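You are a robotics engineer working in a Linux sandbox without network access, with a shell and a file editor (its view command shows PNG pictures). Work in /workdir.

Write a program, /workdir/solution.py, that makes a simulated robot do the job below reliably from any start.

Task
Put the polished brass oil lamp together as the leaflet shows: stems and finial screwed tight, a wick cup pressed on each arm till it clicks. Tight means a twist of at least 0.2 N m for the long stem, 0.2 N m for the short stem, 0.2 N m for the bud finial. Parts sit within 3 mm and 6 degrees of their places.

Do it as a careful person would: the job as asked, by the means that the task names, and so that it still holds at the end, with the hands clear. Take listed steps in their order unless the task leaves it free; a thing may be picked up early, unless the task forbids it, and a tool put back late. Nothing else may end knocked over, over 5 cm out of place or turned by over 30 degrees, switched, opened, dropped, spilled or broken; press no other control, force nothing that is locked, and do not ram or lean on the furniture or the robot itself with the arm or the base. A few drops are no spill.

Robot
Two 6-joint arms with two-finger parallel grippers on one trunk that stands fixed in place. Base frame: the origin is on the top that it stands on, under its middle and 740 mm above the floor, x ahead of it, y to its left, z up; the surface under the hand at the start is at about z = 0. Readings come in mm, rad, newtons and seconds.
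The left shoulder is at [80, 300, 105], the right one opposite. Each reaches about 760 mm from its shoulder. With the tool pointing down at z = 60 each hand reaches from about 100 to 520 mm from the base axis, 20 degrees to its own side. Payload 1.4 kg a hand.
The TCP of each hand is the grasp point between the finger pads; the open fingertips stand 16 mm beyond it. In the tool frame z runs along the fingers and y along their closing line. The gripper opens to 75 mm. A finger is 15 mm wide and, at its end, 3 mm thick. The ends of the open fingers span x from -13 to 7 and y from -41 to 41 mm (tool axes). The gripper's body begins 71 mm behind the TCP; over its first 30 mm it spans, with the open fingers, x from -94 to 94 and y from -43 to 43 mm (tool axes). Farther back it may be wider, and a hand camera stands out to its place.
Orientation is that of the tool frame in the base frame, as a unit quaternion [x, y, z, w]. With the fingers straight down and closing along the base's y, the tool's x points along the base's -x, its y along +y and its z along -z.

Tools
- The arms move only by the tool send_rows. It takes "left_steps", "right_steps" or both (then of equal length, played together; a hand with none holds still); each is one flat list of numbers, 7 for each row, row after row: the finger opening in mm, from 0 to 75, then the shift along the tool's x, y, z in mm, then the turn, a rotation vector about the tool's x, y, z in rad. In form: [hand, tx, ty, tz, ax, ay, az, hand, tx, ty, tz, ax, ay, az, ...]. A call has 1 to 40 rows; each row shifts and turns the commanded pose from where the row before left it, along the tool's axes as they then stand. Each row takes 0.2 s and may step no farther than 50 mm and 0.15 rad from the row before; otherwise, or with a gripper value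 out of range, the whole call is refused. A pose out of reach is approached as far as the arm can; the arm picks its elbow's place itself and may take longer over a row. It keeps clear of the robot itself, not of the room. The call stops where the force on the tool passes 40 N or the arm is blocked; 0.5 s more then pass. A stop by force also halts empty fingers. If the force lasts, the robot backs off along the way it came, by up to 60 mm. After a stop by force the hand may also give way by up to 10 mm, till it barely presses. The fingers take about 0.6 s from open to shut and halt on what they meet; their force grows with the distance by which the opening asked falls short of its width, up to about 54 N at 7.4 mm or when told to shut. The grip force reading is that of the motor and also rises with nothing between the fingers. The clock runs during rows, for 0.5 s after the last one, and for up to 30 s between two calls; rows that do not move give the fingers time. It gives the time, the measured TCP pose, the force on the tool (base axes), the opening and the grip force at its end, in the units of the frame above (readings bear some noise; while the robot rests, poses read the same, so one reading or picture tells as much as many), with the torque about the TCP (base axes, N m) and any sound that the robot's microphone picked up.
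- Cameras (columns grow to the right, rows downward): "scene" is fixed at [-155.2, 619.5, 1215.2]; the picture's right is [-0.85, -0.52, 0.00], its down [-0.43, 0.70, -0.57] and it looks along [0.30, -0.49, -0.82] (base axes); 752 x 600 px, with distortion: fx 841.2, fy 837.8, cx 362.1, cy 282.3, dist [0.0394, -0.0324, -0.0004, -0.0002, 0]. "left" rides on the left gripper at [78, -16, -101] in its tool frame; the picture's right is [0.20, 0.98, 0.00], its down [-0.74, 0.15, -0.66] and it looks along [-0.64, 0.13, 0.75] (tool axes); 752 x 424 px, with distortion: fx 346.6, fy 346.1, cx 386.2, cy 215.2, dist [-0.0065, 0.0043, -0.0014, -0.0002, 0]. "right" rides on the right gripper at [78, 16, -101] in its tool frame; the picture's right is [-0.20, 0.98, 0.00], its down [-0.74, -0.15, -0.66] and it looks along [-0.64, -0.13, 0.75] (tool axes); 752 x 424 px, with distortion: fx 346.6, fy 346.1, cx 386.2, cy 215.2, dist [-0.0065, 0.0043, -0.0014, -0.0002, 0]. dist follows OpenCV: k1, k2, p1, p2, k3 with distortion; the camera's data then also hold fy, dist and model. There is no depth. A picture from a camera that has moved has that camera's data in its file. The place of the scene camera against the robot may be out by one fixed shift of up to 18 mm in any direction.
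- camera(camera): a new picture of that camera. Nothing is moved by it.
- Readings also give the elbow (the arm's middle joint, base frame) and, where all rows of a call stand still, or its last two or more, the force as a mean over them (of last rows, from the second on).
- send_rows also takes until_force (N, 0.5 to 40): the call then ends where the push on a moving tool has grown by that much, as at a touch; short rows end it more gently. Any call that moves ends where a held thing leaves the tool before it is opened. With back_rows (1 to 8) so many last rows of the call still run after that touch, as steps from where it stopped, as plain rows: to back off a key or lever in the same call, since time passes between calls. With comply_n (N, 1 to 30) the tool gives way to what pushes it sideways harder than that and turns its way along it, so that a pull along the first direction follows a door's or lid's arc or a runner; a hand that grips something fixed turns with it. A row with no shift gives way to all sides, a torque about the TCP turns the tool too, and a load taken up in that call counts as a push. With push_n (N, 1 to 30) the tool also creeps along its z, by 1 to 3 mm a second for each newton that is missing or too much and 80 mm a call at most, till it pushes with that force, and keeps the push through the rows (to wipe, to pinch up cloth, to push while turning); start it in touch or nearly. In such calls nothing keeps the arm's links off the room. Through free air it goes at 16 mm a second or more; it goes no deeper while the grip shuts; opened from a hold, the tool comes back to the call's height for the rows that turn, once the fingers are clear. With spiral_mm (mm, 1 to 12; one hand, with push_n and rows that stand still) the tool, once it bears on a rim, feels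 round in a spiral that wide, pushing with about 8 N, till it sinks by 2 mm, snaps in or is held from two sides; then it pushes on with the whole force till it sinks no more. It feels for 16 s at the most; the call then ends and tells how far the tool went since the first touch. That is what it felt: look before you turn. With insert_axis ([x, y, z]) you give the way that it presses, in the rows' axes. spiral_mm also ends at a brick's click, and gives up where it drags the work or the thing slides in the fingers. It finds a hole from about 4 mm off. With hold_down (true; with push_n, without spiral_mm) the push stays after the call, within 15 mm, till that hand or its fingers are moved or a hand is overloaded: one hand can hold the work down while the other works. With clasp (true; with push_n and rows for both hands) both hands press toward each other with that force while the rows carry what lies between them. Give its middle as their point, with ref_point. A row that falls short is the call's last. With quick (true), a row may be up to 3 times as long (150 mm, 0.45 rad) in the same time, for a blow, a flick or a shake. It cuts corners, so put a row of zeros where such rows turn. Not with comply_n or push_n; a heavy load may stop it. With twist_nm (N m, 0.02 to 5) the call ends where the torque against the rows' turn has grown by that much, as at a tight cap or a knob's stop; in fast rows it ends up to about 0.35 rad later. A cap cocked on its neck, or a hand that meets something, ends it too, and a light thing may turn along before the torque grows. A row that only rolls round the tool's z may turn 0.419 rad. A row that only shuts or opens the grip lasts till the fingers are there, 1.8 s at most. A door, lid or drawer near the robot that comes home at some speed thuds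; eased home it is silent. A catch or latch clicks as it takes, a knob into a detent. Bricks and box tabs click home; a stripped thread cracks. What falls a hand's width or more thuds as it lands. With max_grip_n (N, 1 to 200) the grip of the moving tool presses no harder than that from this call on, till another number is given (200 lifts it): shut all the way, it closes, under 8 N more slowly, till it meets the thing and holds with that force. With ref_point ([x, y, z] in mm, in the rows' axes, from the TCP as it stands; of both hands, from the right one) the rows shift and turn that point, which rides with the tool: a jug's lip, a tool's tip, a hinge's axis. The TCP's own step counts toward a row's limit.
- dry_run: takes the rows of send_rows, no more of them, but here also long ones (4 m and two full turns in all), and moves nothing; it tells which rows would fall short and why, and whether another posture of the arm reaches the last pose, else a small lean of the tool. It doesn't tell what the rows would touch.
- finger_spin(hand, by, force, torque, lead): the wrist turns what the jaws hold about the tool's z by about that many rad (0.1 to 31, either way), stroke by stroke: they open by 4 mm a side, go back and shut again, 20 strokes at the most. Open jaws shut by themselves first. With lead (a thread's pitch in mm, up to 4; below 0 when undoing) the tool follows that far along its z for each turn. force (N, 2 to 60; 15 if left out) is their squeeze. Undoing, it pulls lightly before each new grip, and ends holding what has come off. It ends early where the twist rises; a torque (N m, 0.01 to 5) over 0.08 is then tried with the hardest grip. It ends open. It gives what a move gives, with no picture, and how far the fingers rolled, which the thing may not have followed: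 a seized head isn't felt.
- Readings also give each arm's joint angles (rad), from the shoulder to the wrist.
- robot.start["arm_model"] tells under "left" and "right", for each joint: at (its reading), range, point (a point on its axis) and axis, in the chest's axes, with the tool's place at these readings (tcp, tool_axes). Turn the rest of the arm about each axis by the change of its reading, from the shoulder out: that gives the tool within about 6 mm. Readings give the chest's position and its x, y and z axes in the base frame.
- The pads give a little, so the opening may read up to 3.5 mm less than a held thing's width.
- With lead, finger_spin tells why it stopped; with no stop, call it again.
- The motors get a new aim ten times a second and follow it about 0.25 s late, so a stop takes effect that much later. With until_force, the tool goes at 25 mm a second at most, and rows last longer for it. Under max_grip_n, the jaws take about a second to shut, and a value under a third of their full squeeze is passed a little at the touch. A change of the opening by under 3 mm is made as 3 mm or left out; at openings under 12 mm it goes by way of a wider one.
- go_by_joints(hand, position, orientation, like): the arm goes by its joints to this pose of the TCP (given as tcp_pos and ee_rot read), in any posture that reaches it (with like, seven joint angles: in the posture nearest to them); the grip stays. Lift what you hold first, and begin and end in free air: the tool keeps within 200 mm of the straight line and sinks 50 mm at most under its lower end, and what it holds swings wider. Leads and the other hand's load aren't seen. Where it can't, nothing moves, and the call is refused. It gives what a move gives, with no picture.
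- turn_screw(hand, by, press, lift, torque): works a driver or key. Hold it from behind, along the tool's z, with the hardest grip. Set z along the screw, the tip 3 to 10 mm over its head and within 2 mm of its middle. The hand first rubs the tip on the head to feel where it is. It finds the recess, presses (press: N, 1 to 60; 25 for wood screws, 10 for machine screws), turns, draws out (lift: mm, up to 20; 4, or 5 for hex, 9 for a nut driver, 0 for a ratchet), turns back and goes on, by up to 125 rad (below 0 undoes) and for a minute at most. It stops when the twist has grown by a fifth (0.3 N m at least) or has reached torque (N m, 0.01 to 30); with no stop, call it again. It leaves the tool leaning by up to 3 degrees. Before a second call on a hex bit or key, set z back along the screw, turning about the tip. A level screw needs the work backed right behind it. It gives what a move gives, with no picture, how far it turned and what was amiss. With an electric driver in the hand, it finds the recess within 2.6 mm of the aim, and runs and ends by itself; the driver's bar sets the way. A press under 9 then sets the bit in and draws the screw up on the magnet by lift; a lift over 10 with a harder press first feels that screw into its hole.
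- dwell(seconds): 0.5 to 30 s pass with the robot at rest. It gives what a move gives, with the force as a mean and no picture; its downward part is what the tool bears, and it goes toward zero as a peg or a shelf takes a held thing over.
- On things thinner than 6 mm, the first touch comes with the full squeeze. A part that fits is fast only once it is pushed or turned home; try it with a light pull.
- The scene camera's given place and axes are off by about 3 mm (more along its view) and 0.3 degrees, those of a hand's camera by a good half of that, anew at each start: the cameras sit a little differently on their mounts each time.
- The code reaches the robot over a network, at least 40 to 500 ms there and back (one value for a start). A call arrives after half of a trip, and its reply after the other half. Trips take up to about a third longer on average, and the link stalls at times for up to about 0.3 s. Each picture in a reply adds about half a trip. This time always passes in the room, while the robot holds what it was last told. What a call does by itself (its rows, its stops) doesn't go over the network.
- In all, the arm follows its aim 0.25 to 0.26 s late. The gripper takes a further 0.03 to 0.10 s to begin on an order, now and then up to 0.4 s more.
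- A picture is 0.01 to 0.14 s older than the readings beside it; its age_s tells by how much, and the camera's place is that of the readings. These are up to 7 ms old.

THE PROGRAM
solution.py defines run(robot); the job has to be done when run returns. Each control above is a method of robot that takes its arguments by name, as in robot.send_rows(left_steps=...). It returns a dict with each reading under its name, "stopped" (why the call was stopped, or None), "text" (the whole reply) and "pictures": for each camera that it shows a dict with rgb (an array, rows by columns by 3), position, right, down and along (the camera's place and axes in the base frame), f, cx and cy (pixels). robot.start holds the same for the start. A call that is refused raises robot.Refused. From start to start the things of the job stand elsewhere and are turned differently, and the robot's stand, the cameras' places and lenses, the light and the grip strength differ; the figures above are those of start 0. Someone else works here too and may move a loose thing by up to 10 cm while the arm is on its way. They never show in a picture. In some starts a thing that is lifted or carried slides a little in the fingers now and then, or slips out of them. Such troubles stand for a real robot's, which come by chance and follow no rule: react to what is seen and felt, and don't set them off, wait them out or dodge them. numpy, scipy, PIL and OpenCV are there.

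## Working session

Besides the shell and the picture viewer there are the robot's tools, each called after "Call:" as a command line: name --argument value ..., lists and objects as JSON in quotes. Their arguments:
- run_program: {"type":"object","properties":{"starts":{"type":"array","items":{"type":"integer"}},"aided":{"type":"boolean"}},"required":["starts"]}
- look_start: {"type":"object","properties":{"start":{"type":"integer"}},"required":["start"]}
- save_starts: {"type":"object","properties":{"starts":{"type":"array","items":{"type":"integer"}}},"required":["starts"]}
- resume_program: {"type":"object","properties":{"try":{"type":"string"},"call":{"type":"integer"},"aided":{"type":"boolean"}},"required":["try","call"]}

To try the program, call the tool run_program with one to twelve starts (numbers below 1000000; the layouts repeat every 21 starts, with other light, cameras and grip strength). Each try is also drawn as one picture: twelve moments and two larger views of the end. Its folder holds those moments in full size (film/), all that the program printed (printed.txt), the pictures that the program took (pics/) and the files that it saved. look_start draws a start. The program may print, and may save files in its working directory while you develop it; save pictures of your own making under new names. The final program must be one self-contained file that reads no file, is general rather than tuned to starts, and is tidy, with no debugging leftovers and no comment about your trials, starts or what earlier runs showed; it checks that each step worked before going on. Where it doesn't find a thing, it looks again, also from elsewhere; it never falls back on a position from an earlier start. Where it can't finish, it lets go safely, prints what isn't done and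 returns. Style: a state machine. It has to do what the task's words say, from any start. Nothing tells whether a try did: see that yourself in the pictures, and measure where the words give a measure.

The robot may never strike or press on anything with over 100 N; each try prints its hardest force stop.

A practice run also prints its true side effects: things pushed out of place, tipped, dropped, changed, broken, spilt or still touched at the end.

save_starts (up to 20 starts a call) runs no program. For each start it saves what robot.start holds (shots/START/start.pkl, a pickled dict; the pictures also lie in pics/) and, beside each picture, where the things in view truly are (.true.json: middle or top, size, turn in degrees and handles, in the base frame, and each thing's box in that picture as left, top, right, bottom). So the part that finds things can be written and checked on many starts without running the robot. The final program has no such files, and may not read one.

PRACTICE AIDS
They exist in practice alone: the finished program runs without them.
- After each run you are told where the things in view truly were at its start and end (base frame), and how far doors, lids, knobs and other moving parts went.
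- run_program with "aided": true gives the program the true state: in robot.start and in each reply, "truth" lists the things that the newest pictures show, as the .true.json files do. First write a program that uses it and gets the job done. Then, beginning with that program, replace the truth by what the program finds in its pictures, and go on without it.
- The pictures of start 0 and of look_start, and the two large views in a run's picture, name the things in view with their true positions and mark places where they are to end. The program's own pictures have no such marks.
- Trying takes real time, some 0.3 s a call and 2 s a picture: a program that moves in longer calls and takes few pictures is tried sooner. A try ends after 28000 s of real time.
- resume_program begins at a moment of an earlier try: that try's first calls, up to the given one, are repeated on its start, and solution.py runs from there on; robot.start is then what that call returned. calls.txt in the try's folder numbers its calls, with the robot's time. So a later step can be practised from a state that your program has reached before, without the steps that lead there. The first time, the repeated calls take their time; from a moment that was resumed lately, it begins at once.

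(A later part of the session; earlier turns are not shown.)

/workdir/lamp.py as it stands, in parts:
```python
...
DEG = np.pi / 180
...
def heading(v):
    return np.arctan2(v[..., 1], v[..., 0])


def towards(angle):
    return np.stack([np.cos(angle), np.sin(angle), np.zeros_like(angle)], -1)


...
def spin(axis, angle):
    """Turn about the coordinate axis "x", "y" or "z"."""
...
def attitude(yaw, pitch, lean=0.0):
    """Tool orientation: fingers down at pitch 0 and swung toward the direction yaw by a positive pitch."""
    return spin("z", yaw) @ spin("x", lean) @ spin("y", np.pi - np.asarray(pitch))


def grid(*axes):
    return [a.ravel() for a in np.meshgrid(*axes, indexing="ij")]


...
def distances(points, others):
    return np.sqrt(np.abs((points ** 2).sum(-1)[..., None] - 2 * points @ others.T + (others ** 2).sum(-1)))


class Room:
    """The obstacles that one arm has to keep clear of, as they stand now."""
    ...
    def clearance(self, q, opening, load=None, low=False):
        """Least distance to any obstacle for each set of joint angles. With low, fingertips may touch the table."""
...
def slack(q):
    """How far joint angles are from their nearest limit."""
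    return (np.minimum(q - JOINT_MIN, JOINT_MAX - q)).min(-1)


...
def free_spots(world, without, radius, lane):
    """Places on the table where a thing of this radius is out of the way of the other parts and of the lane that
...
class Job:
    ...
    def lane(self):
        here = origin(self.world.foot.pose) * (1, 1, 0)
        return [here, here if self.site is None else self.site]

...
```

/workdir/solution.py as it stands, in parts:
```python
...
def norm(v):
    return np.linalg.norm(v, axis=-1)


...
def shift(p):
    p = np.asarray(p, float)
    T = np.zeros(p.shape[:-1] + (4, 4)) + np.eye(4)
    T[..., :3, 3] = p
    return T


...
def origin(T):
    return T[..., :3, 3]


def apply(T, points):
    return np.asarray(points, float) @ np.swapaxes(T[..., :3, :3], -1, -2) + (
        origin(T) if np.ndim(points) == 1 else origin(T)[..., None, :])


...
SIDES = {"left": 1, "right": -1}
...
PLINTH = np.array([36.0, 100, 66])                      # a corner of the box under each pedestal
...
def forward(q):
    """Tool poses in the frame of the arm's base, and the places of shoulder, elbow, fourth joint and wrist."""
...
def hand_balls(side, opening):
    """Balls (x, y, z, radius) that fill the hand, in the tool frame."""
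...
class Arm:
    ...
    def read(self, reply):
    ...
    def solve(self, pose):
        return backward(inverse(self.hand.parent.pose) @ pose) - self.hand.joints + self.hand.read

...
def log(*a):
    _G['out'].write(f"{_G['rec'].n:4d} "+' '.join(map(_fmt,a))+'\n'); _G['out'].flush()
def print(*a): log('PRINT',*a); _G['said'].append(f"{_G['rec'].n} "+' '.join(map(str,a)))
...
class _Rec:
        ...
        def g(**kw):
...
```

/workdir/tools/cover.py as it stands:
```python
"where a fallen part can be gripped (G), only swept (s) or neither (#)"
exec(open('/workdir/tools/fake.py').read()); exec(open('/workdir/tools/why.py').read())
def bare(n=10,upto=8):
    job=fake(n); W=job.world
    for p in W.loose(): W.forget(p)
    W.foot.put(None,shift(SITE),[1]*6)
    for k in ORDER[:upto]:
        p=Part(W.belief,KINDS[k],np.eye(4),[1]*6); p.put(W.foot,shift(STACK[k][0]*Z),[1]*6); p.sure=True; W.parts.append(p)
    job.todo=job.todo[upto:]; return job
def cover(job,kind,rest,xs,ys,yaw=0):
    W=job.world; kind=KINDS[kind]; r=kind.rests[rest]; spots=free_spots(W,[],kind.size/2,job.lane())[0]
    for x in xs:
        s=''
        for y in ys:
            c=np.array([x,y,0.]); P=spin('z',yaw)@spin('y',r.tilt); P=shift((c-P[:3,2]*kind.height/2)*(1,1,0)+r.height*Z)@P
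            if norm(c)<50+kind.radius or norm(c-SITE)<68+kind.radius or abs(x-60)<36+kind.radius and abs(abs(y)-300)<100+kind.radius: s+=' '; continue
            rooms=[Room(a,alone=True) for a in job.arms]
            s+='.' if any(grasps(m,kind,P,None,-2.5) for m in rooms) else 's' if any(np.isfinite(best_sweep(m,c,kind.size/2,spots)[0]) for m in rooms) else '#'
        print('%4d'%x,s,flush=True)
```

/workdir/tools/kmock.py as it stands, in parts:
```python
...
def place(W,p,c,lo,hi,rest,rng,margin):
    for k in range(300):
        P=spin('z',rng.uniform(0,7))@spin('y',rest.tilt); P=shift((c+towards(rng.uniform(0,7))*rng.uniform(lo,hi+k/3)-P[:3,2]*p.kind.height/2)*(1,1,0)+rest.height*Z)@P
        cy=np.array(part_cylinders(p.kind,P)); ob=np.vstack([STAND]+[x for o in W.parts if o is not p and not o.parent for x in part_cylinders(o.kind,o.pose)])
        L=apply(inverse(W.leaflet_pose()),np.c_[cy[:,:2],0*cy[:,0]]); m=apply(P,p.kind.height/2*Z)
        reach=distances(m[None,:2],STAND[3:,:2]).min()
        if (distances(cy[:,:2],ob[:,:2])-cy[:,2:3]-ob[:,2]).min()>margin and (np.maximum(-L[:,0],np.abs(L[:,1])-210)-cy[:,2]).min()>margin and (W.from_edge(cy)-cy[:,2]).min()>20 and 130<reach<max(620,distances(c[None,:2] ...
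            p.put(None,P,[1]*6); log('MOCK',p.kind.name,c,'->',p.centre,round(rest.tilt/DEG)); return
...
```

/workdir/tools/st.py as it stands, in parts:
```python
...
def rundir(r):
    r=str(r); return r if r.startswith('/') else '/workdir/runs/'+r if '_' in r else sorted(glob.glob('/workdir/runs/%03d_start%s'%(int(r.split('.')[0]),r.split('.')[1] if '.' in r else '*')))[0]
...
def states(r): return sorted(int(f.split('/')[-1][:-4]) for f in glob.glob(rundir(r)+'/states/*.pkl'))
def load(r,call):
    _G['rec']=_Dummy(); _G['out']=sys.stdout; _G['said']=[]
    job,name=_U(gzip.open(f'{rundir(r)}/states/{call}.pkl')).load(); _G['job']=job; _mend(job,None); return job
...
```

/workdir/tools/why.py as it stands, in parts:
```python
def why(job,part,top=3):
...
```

Call:
run_program --starts '[52,62,42,54,55,60,43,45]' --aided true

```text
start 52: the program ran to its end; ended at 2421 s after 1349 calls; force stops 0; side effects: none; picture: runs/041_start52/film.png
truly, at the start (base frame, mm): lamp foot middle [436.0, 39.0, 46.0], turned 96.0 degrees; wide drip dish middle [265.0, 383.0, 10.0], turned 92.0 degrees; large bead middle [455.0, 177.0, 14.0], turned -31.0 degrees; five-armed ring middle [447.0, -211.0, 12.0], turned -16.0 degrees; small bead middle [414.0, 259.0, 10.0], turned 132.0 degrees; small star dish middle [467.0, 348.0, 11.0], turned 107.0 degrees; long stem middle [249.0, 110.0, 14.0], turned -155.0 degrees; short stem middle [348.0, 179.0, 13.0], turned 176.0 degrees; wick cup middle [428.0, -79.0, 11.0], turned 4.0 degrees; wick cup middle [222.0, 40.0, 11.0], turned -176.0 degrees; wick cup middle [238.0, -124.0, 11.0], turned 129.0 degrees; wick cup middle [229.0, -41.0, 11.0], turned -75.0 degrees; wick cup middle [254.0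, -343.0, 11.0], turned 145.0 degrees; leaflet middle [676.0, 103.0, 133.0], turned -86.0 degrees
truly, at the end (base frame, mm): lamp foot middle [283.0, -18.0, 46.0], turned 10.0 degrees; wide drip dish middle [283.0, -17.0, 44.0], turned 86.0 degrees; large bead middle [282.0, -17.0, 68.0], turned -145.0 degrees; five-armed ring middle [280.0, -24.0, 144.0], turned -20.0 degrees; small bead middle [282.0, -18.0, 166.0], turned 33.0 degrees; small star dish middle [283.0, -18.0, 225.0], turned 52.0 degrees; long stem middle [283.0, -18.0, 133.0], turned 107.0 degrees; short stem middle [283.0, -18.0, 210.0], turned -138.0 degrees; bud finial middle [283.0, -18.0, 263.0], turned -138.0 degrees; wick cup middle [214.0, -15.0, 157.0], turned -52.0 degrees; wick cup middle [339.0, 20.0, 157.0], turned 137.0 degrees; wick cup middle [336.0, -60.0, 157.0], turned 83.0 degrees; wick cup middle [259.0, -82.0, 157.0], turned -25.0 degrees; wick cup middle [264.0, 47.0, 157.0], turned 147.0 degrees
177 pick: the drip dish slipped out of the fingers
622 pick: the star dish slipped out of the fingers
911 fit: harness [ 45. -55.]
981 fit: harness [  70. -174.]
1068 pick: the wick cup slipped out of the fingers
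left 0 calls 1349 cpu 110 wall 2614

start 62: the program ran to its end; ended at 1962 s after 1140 calls; force stops 0; side effects: none; picture: runs/041_start62/film.png
truly, at the start (base frame, mm): lamp foot middle [394.0, 117.0, 46.0], turned 26.0 degrees; wide drip dish middle [395.0, 438.0, 10.0], turned -132.0 degrees; large bead middle [703.0, 197.0, 14.0], turned 157.0 degrees; five-armed ring middle [289.0, -120.0, 12.0], turned -133.0 degrees; small bead middle [614.0, 398.0, 10.0], turned -104.0 degrees; small star dish middle [661.0, 306.0, 11.0], turned 125.0 degrees; long stem middle [497.0, 280.0, 14.0], turned 66.0 degrees; short stem middle [493.0, -7.0, 13.0], turned -137.0 degrees; wick cup middle [86.0, -136.0, 11.0], turned -40.0 degrees; wick cup middle [90.0, 117.0, 11.0], turned -134.0 degrees; wick cup middle [343.0, 296.0, 11.0], turned 167.0 degrees; wick cup middle [120.0, 49.0, 11.0], turned -30.0 degrees; wick cup middle [163.0, -276.0, 11.0], turned 0.0 degrees; leaflet middle [654.0, -98.0, 133.0], turned -136.0 degrees
truly, at the end (base frame, mm): lamp foot middle [270.0, 8.0, 46.0], turned 24.0 degrees; wide drip dish middle [271.0, 7.0, 44.0], turned 147.0 degrees; large bead middle [270.0, 8.0, 68.0], turned 97.0 degrees; five-armed ring middle [269.0, 14.0, 144.0], turned -167.0 degrees; small bead middle [270.0, 7.0, 166.0], turned 131.0 degrees; small star dish middle [271.0, 8.0, 225.0], turned 51.0 degrees; long stem middle [270.0, 8.0, 133.0], turned 125.0 degrees; short stem middle [270.0, 8.0, 210.0], turned 92.0 degrees; bud finial middle [270.0, 8.0, 263.0], turned -107.0 degrees; wick cup middle [322.0, -37.0, 157.0], turned -39.0 degrees; wick cup middle [244.0, -55.0, 157.0], turned 160.0 degrees; wick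 cup middle [256.0, 74.0, 157.0], turned 70.0 degrees; wick cup middle [329.0, 42.0, 157.0], turned -8.0 degrees; wick cup middle [203.0, 13.0, 157.0], turned 100.0 degrees
143 pick: the large bead slipped out of the fingers
851 fit: harness [-55. 135.]
929 fit: harness [45. 55.]
1074 the wick cup cannot be gripped where it lies
left 0 calls 1140 cpu 80 wall 2237

start 42: the program ran to its end; ended at 1870 s after 1209 calls; force stops 0; side effects: none; picture: runs/041_start42/film.png
truly, at the start (base frame, mm): lamp foot middle [322.0, 39.0, 46.0], turned -5.0 degrees; wide drip dish middle [280.0, 282.0, 10.0], turned -4.0 degrees; large bead middle [391.0, 246.0, 14.0], turned 72.0 degrees; five-armed ring middle [468.0, -250.0, 12.0], turned -15.0 degrees; small bead middle [521.0, 40.0, 10.0], turned 86.0 degrees; small star dish middle [494.0, 138.0, 11.0], turned 105.0 degrees; long stem middle [86.0, 106.0, 14.0], turned -46.0 degrees; short stem middle [291.0, -87.0, 13.0], turned -163.0 degrees; bud finial middle [456.0, -431.0, 13.0], turned -61.0 degrees; wick cup middle [321.0, -250.0, 11.0], turned 125.0 degrees; wick cup middle [146.0, -51.0, 11.0], turned 23.0 degrees; wick cup middle [225.0, -223.0, 11.0], turned -63.0 degrees; wick cup middle [366.0, -472.0, 11.0], turned 112.0 degrees; wick cup middle [299.0, -389.0, 11.0], turned 164.0 degrees; leaflet middle [689.0, -51.0, 133.0], turned -88.0 degrees
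truly, at the end (base frame, mm): lamp foot middle [278.0, 37.0, 46.0], turned -20.0 degrees; wide drip dish middle [278.0, 37.0, 44.0], turned -99.0 degrees; large bead middle [277.0, 38.0, 68.0], turned -14.0 degrees; five-armed ring middle [276.0, 31.0, 144.0], turned -16.0 degrees; small bead middle [277.0, 38.0, 166.0], turned 54.0 degrees; small star dish middle [278.0, 37.0, 225.0], turned 129.0 degrees; long stem middle [278.0, 37.0, 133.0], turned 138.0 degrees; short stem middle [278.0, 37.0, 210.0], turned 106.0 degrees; bud finial middle [278.0, 37.0, 263.0], turned -120.0 degrees; wick cup middle [72.0, 171.0, 11.0], turned -113.0 degrees; wick cup middle [55.0, -49.0, 15.0], turned 56.0 degrees; wick cup middle [254.0, 101.0, 157.0], turned -56.0 degrees; wick cup middle [209.0, 35.0, 157.0], turned 179.0 degrees; wick cup middle [259.0, -28.0, 157.0], turned -59.0 degrees
 (row 1: the arm would meet the robot's body; short by 5.0 mm and 0.0 rad)
1026 pick: row 3 (row 3: the arm would meet the robot's body; short by 6.0 mm and 0.0 rad)
1044 pick: row 2 (row 2: the arm would meet the robot's body; short by 4.0 mm and 0.0 rad)
1059 pick: row 2 (row 2: the arm would meet the robot's body; short by 4.0 mm and 0.0 rad)
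1076 pick: row 2 (row 2: the arm would meet the robot's body; short by 4.0 mm and 0.0 rad)
1092 pick: row 3 (row 3: the arm would meet the robot's body; short by 6.0 mm and 0.0 rad)
1109 pick: row 2 (row 2: the arm would meet the robot's body; short by 5.0 mm and 0.0 rad)
1126 pick: row 3 (row 3: the arm would meet the robot's body; short by 6.0 mm and 0.0 rad)
1142 pick: row 4 (row 4: the arm would meet the robot's body; short by 6.0 mm and 0.0 rad)
1154 pick: row 2 (row 2: the arm would meet the robot's body; short by 6.0 mm and 0.0 rad)
1171 pick: row 3 (row 3: the arm would meet the robot's body; short by 5.0 mm and 0.0 rad)
1188 pick: row 1 (row 1: the arm would meet the robot's body; short by 5.0 mm and 0.0 rad)
1200 pick: row 1 (row 1: the arm would meet the robot's body; short by 4.0 mm and 0.0 rad)
1200 Not done: wick cup, wick cup
left 2 calls 1209 cpu 125 wall 2137

start 54: the program ran to its end; ended at 1924 s after 1210 calls; force stops 0; side effects: none; picture: runs/041_start54/film.png
truly, at the start (base frame, mm): lamp foot middle [269.0, 137.0, 46.0], turned 85.0 degrees; wide drip dish middle [382.0, 306.0, 10.0], turned -108.0 degrees; large bead middle [263.0, 4.0, 14.0], turned 4.0 degrees; five-armed ring middle [424.0, -289.0, 12.0], turned 167.0 degrees; small bead middle [334.0, -44.0, 10.0], turned 14.0 degrees; small star dish middle [550.0, 308.0, 11.0], turned -69.0 degrees; long stem middle [250.0, 445.0, 14.0], turned -178.0 degrees; short stem middle [417.0, -39.0, 13.0], turned -29.0 degrees; bud finial middle [270.0, -84.0, 13.0], turned 68.0 degrees; wick cup middle [445.0, -147.0, 11.0], turned -174.0 degrees; wick cup middle [292.0, -297.0, 11.0], turned -3.0 degrees; wick cup middle [200.0, -333.0, 11.0], turned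 164.0 degrees; wick cup middle [411.0, 121.0, 11.0], turned 3.0 degrees; wick cup middle [117.0, -51.0, 11.0], turned 156.0 degrees; leaflet middle [682.0, -39.0, 133.0], turned -86.0 degrees
truly, at the end (base frame, mm): lamp foot middle [255.0, 8.0, 46.0], turned 148.0 degrees; wide drip dish middle [255.0, 7.0, 44.0], turned -166.0 degrees; five-armed ring middle [249.0, 9.0, 144.0], turned -98.0 degrees; small bead middle [255.0, 8.0, 166.0], turned 19.0 degrees; small star dish middle [256.0, 8.0, 225.0], turned -97.0 degrees; short stem middle [255.0, 8.0, 210.0], turned 115.0 degrees; bud finial middle [255.0, 8.0, 263.0], turned -107.0 degrees; wick cup middle [315.0, 40.0, 157.0], turned 169.0 degrees; wick cup middle [226.0, -54.0, 157.0], turned 120.0 degrees; wick cup middle [188.0, 17.0, 157.0], turned -144.0 degrees
909 fit: harness [ -55. -135.]
990 fit: harness [ 45. -55.]
1097 the wick cup cannot be gripped where it lies
left 0 calls 1210 cpu 88 wall 2151

start 55: the program ran to its end; ended at 2234 s after 1249 calls; force stops 0; side effects: none; picture: runs/041_start55/film.png
truly, at the start (base frame, mm): lamp foot middle [372.0, 107.0, 46.0], turned 179.0 degrees; wide drip dish middle [249.0, 444.0, 10.0], turned 103.0 degrees; large bead middle [548.0, 346.0, 14.0], turned 87.0 degrees; five-armed ring middle [459.0, -197.0, 12.0], turned -102.0 degrees; small bead middle [224.0, 236.0, 10.0], turned 105.0 degrees; small star dish middle [465.0, 505.0, 11.0], turned -34.0 degrees; long stem middle [516.0, 160.0, 14.0], turned -3.0 degrees; short stem middle [473.0, 351.0, 13.0], turned -142.0 degrees; bud finial middle [552.0, 1.0, 13.0], turned -66.0 degrees; wick cup middle [405.0, 265.0, 11.0], turned 110.0 degrees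; wick cup middle [206.0, 158.0, 11.0], turned 79.0 degrees; wick cup middle [453.0, -394.0, 11.0], turned 78.0 degrees; wick cup middle [174.0, -246.0, 11.0], turned -173.0 degrees; leaflet middle [697.0, 109.0, 133.0], turned -90.0 degrees
truly, at the end (base frame, mm): lamp foot middle [276.0, 3.0, 46.0], turned 172.0 degrees; wide drip dish middle [276.0, 3.0, 44.0], turned -31.0 degrees; large bead middle [276.0, 3.0, 68.0], turned 53.0 degrees; five-armed ring middle [270.0, 4.0, 144.0], turned -93.0 degrees; small bead middle [276.0, 3.0, 166.0], turned 71.0 degrees; small star dish middle [276.0, 3.0, 225.0], turned -97.0 degrees; long stem middle [276.0, 3.0, 133.0], turned 113.0 degrees; short stem middle [276.0, 3.0, 210.0], turned 116.0 degrees; bud finial middle [276.0, 3.0, 263.0], turned 143.0 degrees; wick cup middle [259.0, 69.0, 157.0], turned 47.0 degrees; wick cup middle [333.0, 40.0, 157.0], turned 89.0 degrees; wick cup middle [252.0, -60.0, 157.0], turned -27.0 degrees; wick cup middle [208.0, 7.0, 157.0], turned 124.0 degrees; wick cup middle [329.0, -40.0, 157.0], turned -55.0 degrees
830 fit: harness [-55. 135.]
904 fit: harness [  70. -174.]
1019 the wick cup cannot be gripped where it lies
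left 0 calls 1249 cpu 105 wall 2392

start 60: the program ran to its end; ended at 1869 s after 1230 calls; force stops 0; side effects: none; picture: runs/041_start60/film.png
truly, at the start (base frame, mm): lamp foot middle [389.0, 169.0, 46.0], turned 140.0 degrees; wide drip dish middle [165.0, 478.0, 10.0], turned -27.0 degrees; large bead middle [418.0, 313.0, 14.0], turned -8.0 degrees; five-armed ring middle [452.0, -46.0, 12.0], turned -93.0 degrees; small bead middle [343.0, 429.0, 10.0], turned -106.0 degrees; small star dish middle [538.0, 583.0, 11.0], turned 41.0 degrees; long stem middle [278.0, 355.0, 14.0], turned -10.0 degrees; short stem middle [300.0, 547.0, 13.0], turned 5.0 degrees; bud finial middle [297.0, -233.0, 13.0], turned -60.0 degrees; wick cup middle [165.0, 12.0, 11.0], turned -14.0 degrees; wick cup middle [297.0, 4.0, 11.0], turned -49.0 degrees; wick cup middle [133.0, -95.0, 11.0], turned 142.0 degrees; wick cup middle [224.0, 179.0, 11.0], turned 136.0 degrees; wick cup middle [451.0, -220.0, 11.0], turned 131.0 degrees; leaflet middle [648.0, 170.0, 133.0], turned -91.0 degrees
truly, at the end (base frame, mm): lamp foot middle [269.0, 4.0, 46.0], turned 112.0 degrees; wide drip dish middle [268.0, 3.0, 44.0], turned 144.0 degrees; large bead middle [268.0, 4.0, 68.0], turned -117.0 degrees; five-armed ring middle [262.0, 5.0, 144.0], turned -103.0 degrees; small bead middle [269.0, 4.0, 166.0], turned 142.0 degrees; small star dish middle [269.0, 4.0, 225.0], turned -31.0 degrees; long stem middle [269.0, 4.0, 133.0], turned 124.0 degrees; short stem middle [269.0, 4.0, 210.0], turned 96.0 degrees; bud finial middle [269.0, 4.0, 263.0], turned -123.0 degrees; wick cup middle [331.0, 30.0, 157.0], turned -77.0 degrees; wick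 cup middle [313.0, -48.0, 157.0], turned 24.0 degrees; wick cup middle [202.0, 18.0, 157.0], turned 58.0 degrees; wick cup middle [234.0, -55.0, 157.0], turned 152.0 degrees; wick cup middle [262.0, 71.0, 157.0], turned 56.0 degrees
865 fit: harness [ 45. -55.]
941 fit: harness [-55. 135.]
left 0 calls 1230 cpu 96 wall 2187

start 43: the program ran to its end; ended at 2028 s after 1183 calls; force stops 0; side effects: none; picture: runs/041_start43/film.png
truly, at the start (base frame, mm): lamp foot middle [344.0, 129.0, 46.0], turned 51.0 degrees; wide drip dish middle [180.0, 504.0, 10.0], turned 9.0 degrees; large bead middle [188.0, 175.0, 14.0], turned -21.0 degrees; five-armed ring middle [427.0, -101.0, 12.0], turned 77.0 degrees; small bead middle [591.0, 453.0, 10.0], turned 58.0 degrees; small star dish middle [491.0, 359.0, 11.0], turned -112.0 degrees; long stem middle [271.0, 313.0, 14.0], turned 1.0 degrees; short stem middle [382.0, 424.0, 13.0], turned 75.0 degrees; bud finial middle [396.0, -274.0, 13.0], turned 66.0 degrees; wick cup middle [535.0, 174.0, 11.0], turned 78.0 degrees; wick cup middle [85.0, 96.0, 11.0], turned 14.0 degrees; wick cup middle [302.0, -70.0, 11.0], turned 1.0 degrees; wick cup middle [161.0, 57.0, 11.0], turned -149.0 degrees; wick cup middle [523.0, 52.0, 11.0], turned 44.0 degrees; leaflet middle [684.0, 200.0, 133.0], turned -90.0 degrees
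truly, at the end (base frame, mm): lamp foot middle [268.0, -3.0, 46.0], turned 99.0 degrees; wide drip dish middle [267.0, -2.0, 44.0], turned -166.0 degrees; large bead middle [267.0, -2.0, 68.0], turned -88.0 degrees; five-armed ring middle [272.0, -8.0, 144.0], turned 45.0 degrees; small bead middle [268.0, -2.0, 166.0], turned 8.0 degrees; small star dish middle [268.0, -3.0, 225.0], turned -170.0 degrees; long stem middle [268.0, -3.0, 133.0], turned 106.0 degrees; short stem middle [268.0, -3.0, 210.0], turned 120.0 degrees; bud finial middle [268.0, -3.0, 263.0], turned -110.0 degrees; wick cup middle [200.0, 8.0, 157.0], turned 52.0 degrees; wick cup middle [257.0, 64.0, 157.0], turned 76.0 degrees; wick cup middle [316.0, -51.0, 157.0], turned 46.0 degrees; wick cup middle [328.0, 28.0, 157.0], turned 146.0 degrees; wick cup middle [237.0, -64.0, 157.0], turned 64.0 degrees
899 fit: harness [-55. 135.]
974 fit: harness [ -55. -135.]
1072 the wick cup cannot be gripped where it lies
1120 the wick cup cannot be gripped where it lies
left 0 calls 1183 cpu 92 wall 2298

start 45: the program ran to its end; ended at 1894 s after 1252 calls; force stops 0; side effects: none; picture: runs/041_start45/film.png
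truly, at the start (base frame, mm): lamp foot middle [379.0, 219.0, 46.0], turned 177.0 degrees; wide drip dish middle [132.0, 494.0, 10.0], turned 88.0 degrees; five-armed ring middle [454.0, -9.0, 12.0], turned 100.0 degrees; small bead middle [368.0, 357.0, 10.0], turned 23.0 degrees; small star dish middle [302.0, 520.0, 11.0], turned 119.0 degrees; long stem middle [493.0, 383.0, 14.0], turned -122.0 degrees; short stem middle [529.0, 519.0, 13.0], turned 161.0 degrees; bud finial middle [184.0, -150.0, 13.0], turned -123.0 degrees; wick cup middle [296.0, -21.0, 11.0], turned 5.0 degrees; wick cup middle [404.0, -186.0, 11.0], turned -117.0 degrees; wick cup middle [153.0, 180.0, 11.0], turned -94.0 degrees; wick cup middle [492.0, -279.0, 11.0], turned -76.0 degrees; wick cup middle [364.0, -249.0, 11.0], turned -15.0 degrees; leaflet middle [662.0, 242.0, 133.0], turned -93.0 degrees
truly, at the end (base frame, mm): lamp foot middle [252.0, 3.0, 46.0], turned 137.0 degrees; wide drip dish middle [252.0, 2.0, 44.0], turned -123.0 degrees; large bead middle [252.0, 3.0, 68.0], turned -73.0 degrees; five-armed ring middle [257.0, 7.0, 144.0], turned 127.0 degrees; small star dish middle [252.0, 3.0, 225.0], turned -16.0 degrees; long stem middle [252.0, 3.0, 133.0], turned 112.0 degrees; bud finial middle [252.0, 3.0, 263.0], turned -127.0 degrees; wick cup middle [230.0, 68.0, 157.0], turned -47.0 degrees; wick cup middle [61.0, 180.0, 15.0], turned 9.0 degrees; wick cup middle [232.0, -62.0, 157.0], turned -118.0 degrees; wick cup middle [308.0, -36.0, 157.0], turned 34.0 degrees; wick cup middle [184.0, 2.0, 157.0], turned 51.0 degrees
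. 135.]
960 fit: row 1 (row 1: the arm would meet the robot's body; short by 8.0 mm and 0.017 rad)
1012 the wick cup cannot be gripped where it lies
1129 the wick cup cannot be gripped where it lies
1136 the wick cup cannot be gripped where it lies
1136 the wick cup cannot be gripped where it lies
1148 pick: row 1 (row 1: the arm would meet the robot's body; short by 5.0 mm and 0.0 rad)
1157 pick: row 2 (row 2: the arm would meet the robot's body; short by 7.0 mm and 0.0 rad)
1163 pick: row 1 (row 1: the arm would meet the robot's body; short by 9.0 mm and 0.0 rad)
1183 pick: row 1 (row 1: the arm would meet the robot's body; short by 4.0 mm and 0.0 rad)
1188 the wick cup cannot be gripped where it lies
1188 the wick cup cannot be gripped where it lies
1188 the wick cup cannot be gripped where it lies
1205 pick: row 1 (row 1: the arm would meet the robot's body; short by 4.0 mm and 0.0 rad)
1226 pick: row 3 (row 3: the arm would meet the robot's body; short by 6.0 mm and 0.0 rad)
1233 pick: row 2 (row 2: the arm would meet the robot's body; short by 3.0 mm and 0.0 rad)
1242 pick: row 1 (row 1: the arm would meet the robot's body; short by 5.0 mm and 0.0 rad)
1242 Not done: wick cup
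left 1 calls 1252 cpu 112 wall 2217
```

```bash
cd /workdir && cp runs/039_start52/solution.py solution.py; grep -E "grasp|PRINT|sweep" runs/041_start42/trace.txt | awk '$1>900' | cut -c1-130 | head -30; tools/py <<'E'
import pickle,glob
exec(open('tools/why.py').read())
for r in ('41.42','41.45'):
    L=pickle.load(open(rundir(r)+'/log.pkl','rb')); S=states(r)
    for n,kw,e in L:
        k=[k for k in e if 'out of reach' in k]
        if k and e['n'] in S and e['n']>1000:
            job=load(r,e['n']); arm=job.arm; base=shift([60,300*SIDES[arm.side],0])
            box=lambda c:np.min([norm(np.maximum(0,np.abs(c-(60,y,0))-PLINTH)) for y in (300,-300)],0)
            b=hand_balls(arm.side,round(arm.opening)); g=lambda T:(box(apply(T,b[:,:3]))-b[:,3])
            aim=job.world.bad_poses[-1]
            print(r,e['n'],arm.side,'true',origin(arm.hand.pose).round(),'aim',origin(aim).round(),'read-true',(origin(base@forward(arm.hand.read)[0])-origin(arm.hand.pose)).round(),'gaps: true %.0f aim %.0f read %.0f cmd %.0f aim-as-read %.0f'%(g(arm.hand.pose).min(),g(aim).min(),g(base@forward(arm.hand.read)[0]).min(),g(base@forward(arm.sent)[0]).min(),g(base@forward(arm.solve(aim))[0]).min()),'ball',g(base@forward(arm.sent)[0]).argmin(),'z',(aim[:3,2]*10).round())
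E
```

```text
 935 grasp cup [ 366.  -474.4   10.7] right 45 2.01 True lean -0.00
1000 PRINT the wick cup cannot be gripped where it lies
1002 grasp cup [ 56.5 -52.   15. ] left -55 7.78 False lean -19.76
1011 PRINT pick: row 1 (row 1: the arm would meet the robot's body; short by 5.0 mm and 0.0 rad)
1016 grasp cup [ 55.6 -51.4  14.7] right 95 9.35 False lean 25.75
1026 PRINT pick: row 3 (row 3: the arm would meet the robot's body; short by 6.0 mm and 0.0 rad)
1031 sweep [ 55.9 -51.4  14.9] 18.80 inf left [  9.1 -51.4  21. ] [ 95.9 -51.4  21. ] 165.00
1031 grasp cup [ 55.9 -51.4  14.9] left -55 9.59 False lean -25.75
1044 PRINT pick: row 2 (row 2: the arm would meet the robot's body; short by 4.0 mm and 0.0 rad)
1049 grasp cup [ 54.9 -50.9  15. ] right 85 10.60 False lean 25.75
1059 PRINT pick: row 2 (row 2: the arm would meet the robot's body; short by 4.0 mm and 0.0 rad)
1064 grasp cup [ 55.7 -51.5  15. ] left -65 10.66 False lean -19.76
1076 PRINT pick: row 2 (row 2: the arm would meet the robot's body; short by 4.0 mm and 0.0 rad)
1081 sweep [ 54.7 -49.9  15.1] 18.80 inf left [  7.9 -49.9  21. ] [ 94.7 -49.9  21. ] 165.00
1081 grasp cup [ 54.7 -49.9  15.1] right 95 12.35 False lean 25.75
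1092 PRINT pick: row 3 (row 3: the arm would meet the robot's body; short by 6.0 mm and 0.0 rad)
1097 grasp cup [ 55.9 -51.3  15.1] left -45 11.25 False lean -25.75
1109 PRINT pick: row 2 (row 2: the arm would meet the robot's body; short by 5.0 mm and 0.0 rad)
1114 grasp cup [ 55.  -49.8  15.2] right 95 14.12 False lean 25.75
1126 PRINT pick: row 3 (row 3: the arm would meet the robot's body; short by 6.0 mm and 0.0 rad)
1131 sweep [ 55.5 -51.5  15.2] 18.80 inf left [  8.7 -51.5  21. ] [ 95.5 -51.5  21. ] 165.00
1131 grasp cup [ 55.5 -51.5  15.2] left -65 12.66 False lean -25.75
1142 PRINT pick: row 4 (row 4: the arm would meet the robot's body; short by 6.0 mm and 0.0 rad)
1147 grasp cup [ 54.4 -50.3  15.2] left -55 14.90 False lean -25.75
1154 PRINT pick: row 2 (row 2: the arm would meet the robot's body; short by 6.0 mm and 0.0 rad)
1159 grasp cup [ 55.4 -51.3  15.3] right 95 16.09 False lean 25.75
1171 PRINT pick: row 3 (row 3: the arm would meet the robot's body; short by 5.0 mm and 0.0 rad)
1176 sweep [ 55.8 -51.3  15.3] 18.80 inf left [  9.  -51.3  21. ] [ 95.8 -51.3  21. ] 165.00
1176 grasp cup [ 55.8 -51.3  15.3] left -55 14.74 False lean -19.76
1188 PRINT pick: row 1 (row 1: the arm would meet the robot's body; short by 5.0 mm and 0.0 rad)
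41.42 1011 left true [ 68. -43.  51.] aim [ 57. -45.  23.] read-true [ 9. 14.  5.] gaps: true 84 aim 68 read 93 cmd 93 aim-as-read 78 ball 27 z [-3. -1. -9.]
41.42 1026 right true [ 71. -54.  43.] aim [ 61. -51.  26.] read-true [-6. 15.  6.] gaps: true 10 aim 5 read 19 cmd 19 aim-as-read 17 ball 43 z [-6.  5. -7.]
41.42 1044 left true [ 68. -41.  46.] aim [ 58. -44.  26.] read-true [10. 13.  5.] gaps: true 84 aim 71 read 94 cmd 94 aim-as-read 80 ball 27 z [-4. -2. -9.]
41.42 1059 right true [ 73. -51.  45.] aim [ 61. -50.  26.] read-true [-6. 16.  5.] gaps: true 33 aim 19 read 40 cmd 40 aim-as-read 30 ball 43 z [-6.  3. -8.]
41.42 1076 left true [ 65. -46.  46.] aim [ 57. -45.  25.] read-true [10. 14.  8.] gaps: true 62 aim 53 read 74 cmd 74 aim-as-read 63 ball 27 z [-4.  1. -9.]
41.42 1092 right true [ 70. -53.  43.] aim [ 61. -51.  26.] read-true [-6. 15.  6.] gaps: true 10 aim 5 read 19 cmd 19 aim-as-read 17 ball 43 z [-6.  5. -7.]
41.42 1109 left true [ 67. -36.  50.] aim [ 57. -42.  26.] read-true [10. 12.  2.] gaps: true 108 aim 91 read 115 cmd 114 aim-as-read 98 ball 27 z [-4. -3. -9.]
41.42 1126 right true [ 71. -54.  42.] aim [ 61. -52.  25.] read-true [-5. 15.  6.] gaps: true 10 aim 4 read 19 cmd 19 aim-as-read 16 ball 43 z [-6.  5. -7.]
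41.42 1142 left true [ 66. -44.  42.] aim [ 59. -45.  27.] read-true [10. 13.  8.] gaps: true 62 aim 54 read 73 cmd 73 aim-as-read 64 ball 27 z [-5.  0. -9.]
41.42 1154 left true [ 68. -41.  45.] aim [ 58. -44.  26.] read-true [ 9. 14.  5.] gaps: true 83 aim 71 read 93 cmd 93 aim-as-read 81 ball 27 z [-4. -2. -9.]
41.42 1171 right true [ 72. -52.  43.] aim [ 61. -51.  25.] read-true [-6. 15.  6.] gaps: true 12 aim 5 read 21 cmd 21 aim-as-read 17 ball 43 z [-6.  5. -7.]
41.42 1188 left true [ 68. -41.  51.] aim [ 56. -45.  24.] read-true [10. 14.  5.] gaps: true 86 aim 69 read 95 cmd 95 aim-as-read 79 ball 27 z [-3. -1. -9.]
41.42 1200 left true [ 67. -35.  50.] aim [ 57. -41.  26.] read-true [10. 12.  2.] gaps: true 109 aim 92 read 116 cmd 117 aim-as-read 99 ball 27 z [-4. -3. -9.]
41.45 1148 left true [ 64. 177.  50.] aim [ 61. 185.  21.] read-true [1. 2. 5.] gaps: true 10 aim 2 read 9 cmd 9 aim-as-read 1 ball 1 z [-1.  5. -9.]
41.45 1157 left true [ 66. 177.  59.] aim [ 66. 180.  51.] read-true [2. 1. 5.] gaps: true 10 aim 8 read 9 cmd 9 aim-as-read 7 ball 1 z [-1.  5. -9.]
41.45 1163 left true [ 66. 177.  59.] aim [ 66. 179.  51.] read-true [2. 1. 5.] gaps: true 10 aim 9 read 9 cmd 9 aim-as-read 7 ball 1 z [-1.  5. -9.]
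41.45 1183 right true [ 78. 171.  54.] aim [ 77. 171.  50.] read-true [ 3. 11. 13.] gaps: true 10 aim 9 read 2 cmd 1 aim-as-read 1 ball 3 z [-4.  7. -6.]
41.45 1205 right true [ 72. 175.  54.] aim [ 70. 174.  49.] read-true [ 3. 10. 15.] gaps: true 7 aim 8 read 3 cmd 1 aim-as-read 0 ball 3 z [-2.  7. -7.]
41.45 1226 left true [ 68. 178.  45.] aim [ 63. 183.  23.] read-true [1. 0. 6.] gaps: true 7 aim 1 read 7 cmd 7 aim-as-read 2 ball 0 z [-2.  6. -8.]
41.45 1233 left true [ 71. 178.  55.] aim [ 70. 179.  52.] read-true [1. 1. 5.] gaps: true 8 aim 8 read 8 cmd 8 aim-as-read 8 ball 0 z [-2.  5. -9.]
41.45 1242 left true [ 71. 177.  53.] aim [ 63. 184.  24.] read-true [1. 1. 5.] gaps: true 9 aim 2 read 9 cmd 9 aim-as-read 2 ball 0 z [-2.  5. -9.]
```

```bash
cd /workdir && grep -n "def attitude" -A6 src/*.py && cat > /tmp/sw.py <<'E'
import time
exec(open('tools/cover.py').read())
job=bare(); W=job.world; spots=free_spots(W,[],19,job.lane())[0]
def bs(room, place, radius, asides, pitches, offs, lead, opening, leans=[0]):
    way, aside, pitch, off, lean = grid(np.arange(24) * 15 * DEG, np.array(asides) * DEG, np.array(pitches) * DEG, offs, np.array(leans)*DEG)
    along = np.linspace(-radius - lead, 40, 6)
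    steps = np.c_[[along[0], *along, along[-1] - 10], [80, *[21] * 6, 80]]
    points = place * (1, 1, 0) + (off[:,None]*towards(way+np.pi/2))[:,None] + towards(way)[:, None] * steps[:, :1] + steps[:, 1:] * Z
    tools = shift(points) @ (attitude(heading(place - origin(room.arm.hand.parent.pose)) + aside, pitch)@spin('x',lean))[:, None]
    ends = points[:, -2] + radius * towards(way)
    togo=distances(ends, spots).min(1, initial=500)
    ok=togo<distances(place[None],spots).min()-15
    q=room.arm.solve(tools); ok&=slack(q).min(1)>.04
    if not ok.any(): return -99,0,0,0,0
    gap=room.clearance(q[ok].reshape(-1,6),opening,None,True).reshape(-1,8).min(1); i=np.flatnonzero(ok)[gap.argmax()]
    return gap.max(),way[i]/DEG,aside[i]/DEG,pitch[i]/DEG,off[i]
rooms=[Room(a,alone=True) for a in job.arms]
P=[(74,0),(64,37),(55,50),(37,64),(0,74),(30,181),(61,181),(90,181),(115,220),(115,300),(115,380),(180,0),(360,0)]
for name,a in eval(sys.argv[1]):
    t=time.time(); print(name)
    print('  '.join('%d,%d: %.0f(%d/%d/%d/%d)'%(*p,*max(bs(r,np.array([*p,10.]),19,*a) for r in rooms)) for p in P),'%.1fs'%((time.time()-t)/len(P)))
E
tools/py "[('now',(range(-60,61,20),[15,30,45],[0],28,16)),('off',(range(-60,61,20),[15,30,45],[-10,0,10],28,16)),('wide',(range(-120,121,30),[-15,0,15,30,45,60],[0],28,16)),('wide+off',(range(-120,121,30),[-15,0,15,30,45,60],[-10,0,10],22,16)),('shut',(range(-120,121,30),[0,20,40,55],[-8,0,8],20,0))]" < /tmp/sw.py
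```

```text
src/a_base.py:95:def attitude(yaw, pitch, lean=0.0):
src/a_base.py-96-    """Tool orientation: fingers down at pitch 0 and swung toward the direction yaw by a positive pitch."""
src/a_base.py-97-    return spin("z", yaw) @ spin("x", lean) @ spin("y", np.pi - np.asarray(pitch))
src/a_base.py-98-
src/a_base.py-99-
src/a_base.py-100-def grid(*axes):
src/a_base.py-101-    return [a.ravel() for a in np.meshgrid(*axes, indexing="ij")]
now
74,0: -2(255/59/45/0)  64,37: -3(105/-40/45/0)  55,50: -7(345/-40/45/0)  37,64: -7(0/-40/45/0)  0,74: -5(345/-40/45/0)  30,181: -10(14/59/45/0)  61,181: -6(0/59/45/0)  90,181: -5(14/40/45/0)  115,220: -9(14/20/45/0)  115,300: -24(45/20/45/0)  115,380: -18(345/59/14/0)  180,0: -18(270/-59/14/0)  360,0: -21(285/0/14/0) 0.1s
off
74,0: 1(285/-40/45/10)  64,37: 2(105/-40/45/-10)  55,50: -1(105/-40/45/-10)  37,64: -6(0/-40/45/10)  0,74: -3(0/-40/45/10)  30,181: -8(14/59/45/-10)  61,181: -1(0/59/45/-10)  90,181: 0(14/40/45/-10)  115,220: -5(239/40/45/10)  115,300: -20(59/20/45/-10)  115,380: -12(330/59/14/10)  180,0: -11(270/-59/14/-10)  360,0: -12(270/-20/14/10) 0.4s
wide
74,0: -2(255/59/45/0)  64,37: -3(105/-59/45/0)  55,50: -8(90/-119/-14/0)  37,64: -8(0/-29/45/0)  0,74: -7(0/-29/45/0)  30,181: -6(0/59/-14/0)  61,181: -6(0/59/45/0)  90,181: -4(14/29/45/0)  115,220: -9(14/29/45/0)  115,300: -20(45/29/59/0)  115,380: -10(105/29/-14/0)  180,0: -13(255/-90/45/0)  360,0: -16(285/90/14/0) 0.3s
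wide+off
74,0: -1(119/-29/45/-10)  64,37: -4(105/-59/45/0)  55,50: -3(90/-119/-14/-10)  37,64: -4(330/-90/-14/10)  0,74: -5(330/-59/45/10)  30,181: -3(0/59/0/-10)  61,181: -1(0/59/45/-10)  90,181: 1(14/29/45/-10)  115,220: -5(239/29/45/10)  115,300: -20(29/29/59/-10)  115,380: -6(105/29/-14/-10)  180,0: -9(270/-29/0/-10)  360,0: -13(285/119/-14/10) 0.6s
shut
74,0: -0(255/59/40/8)  64,37: -1(105/-59/40/-8)  55,50: -2(105/-59/40/-8)  37,64: -4(330/-59/40/8)  0,74: -8(0/-29/55/0)  30,181: -2(0/59/0/-8)  61,181: -2(0/59/0/-8)  90,181: 1(0/59/40/-8)  115,220: -7(239/29/40/8)  115,300: -17(45/29/55/-8)  115,380: -11(0/59/0/0)  180,0: -8(255/29/0/-8)  360,0: -15(300/119/0/8) 0.4s
```

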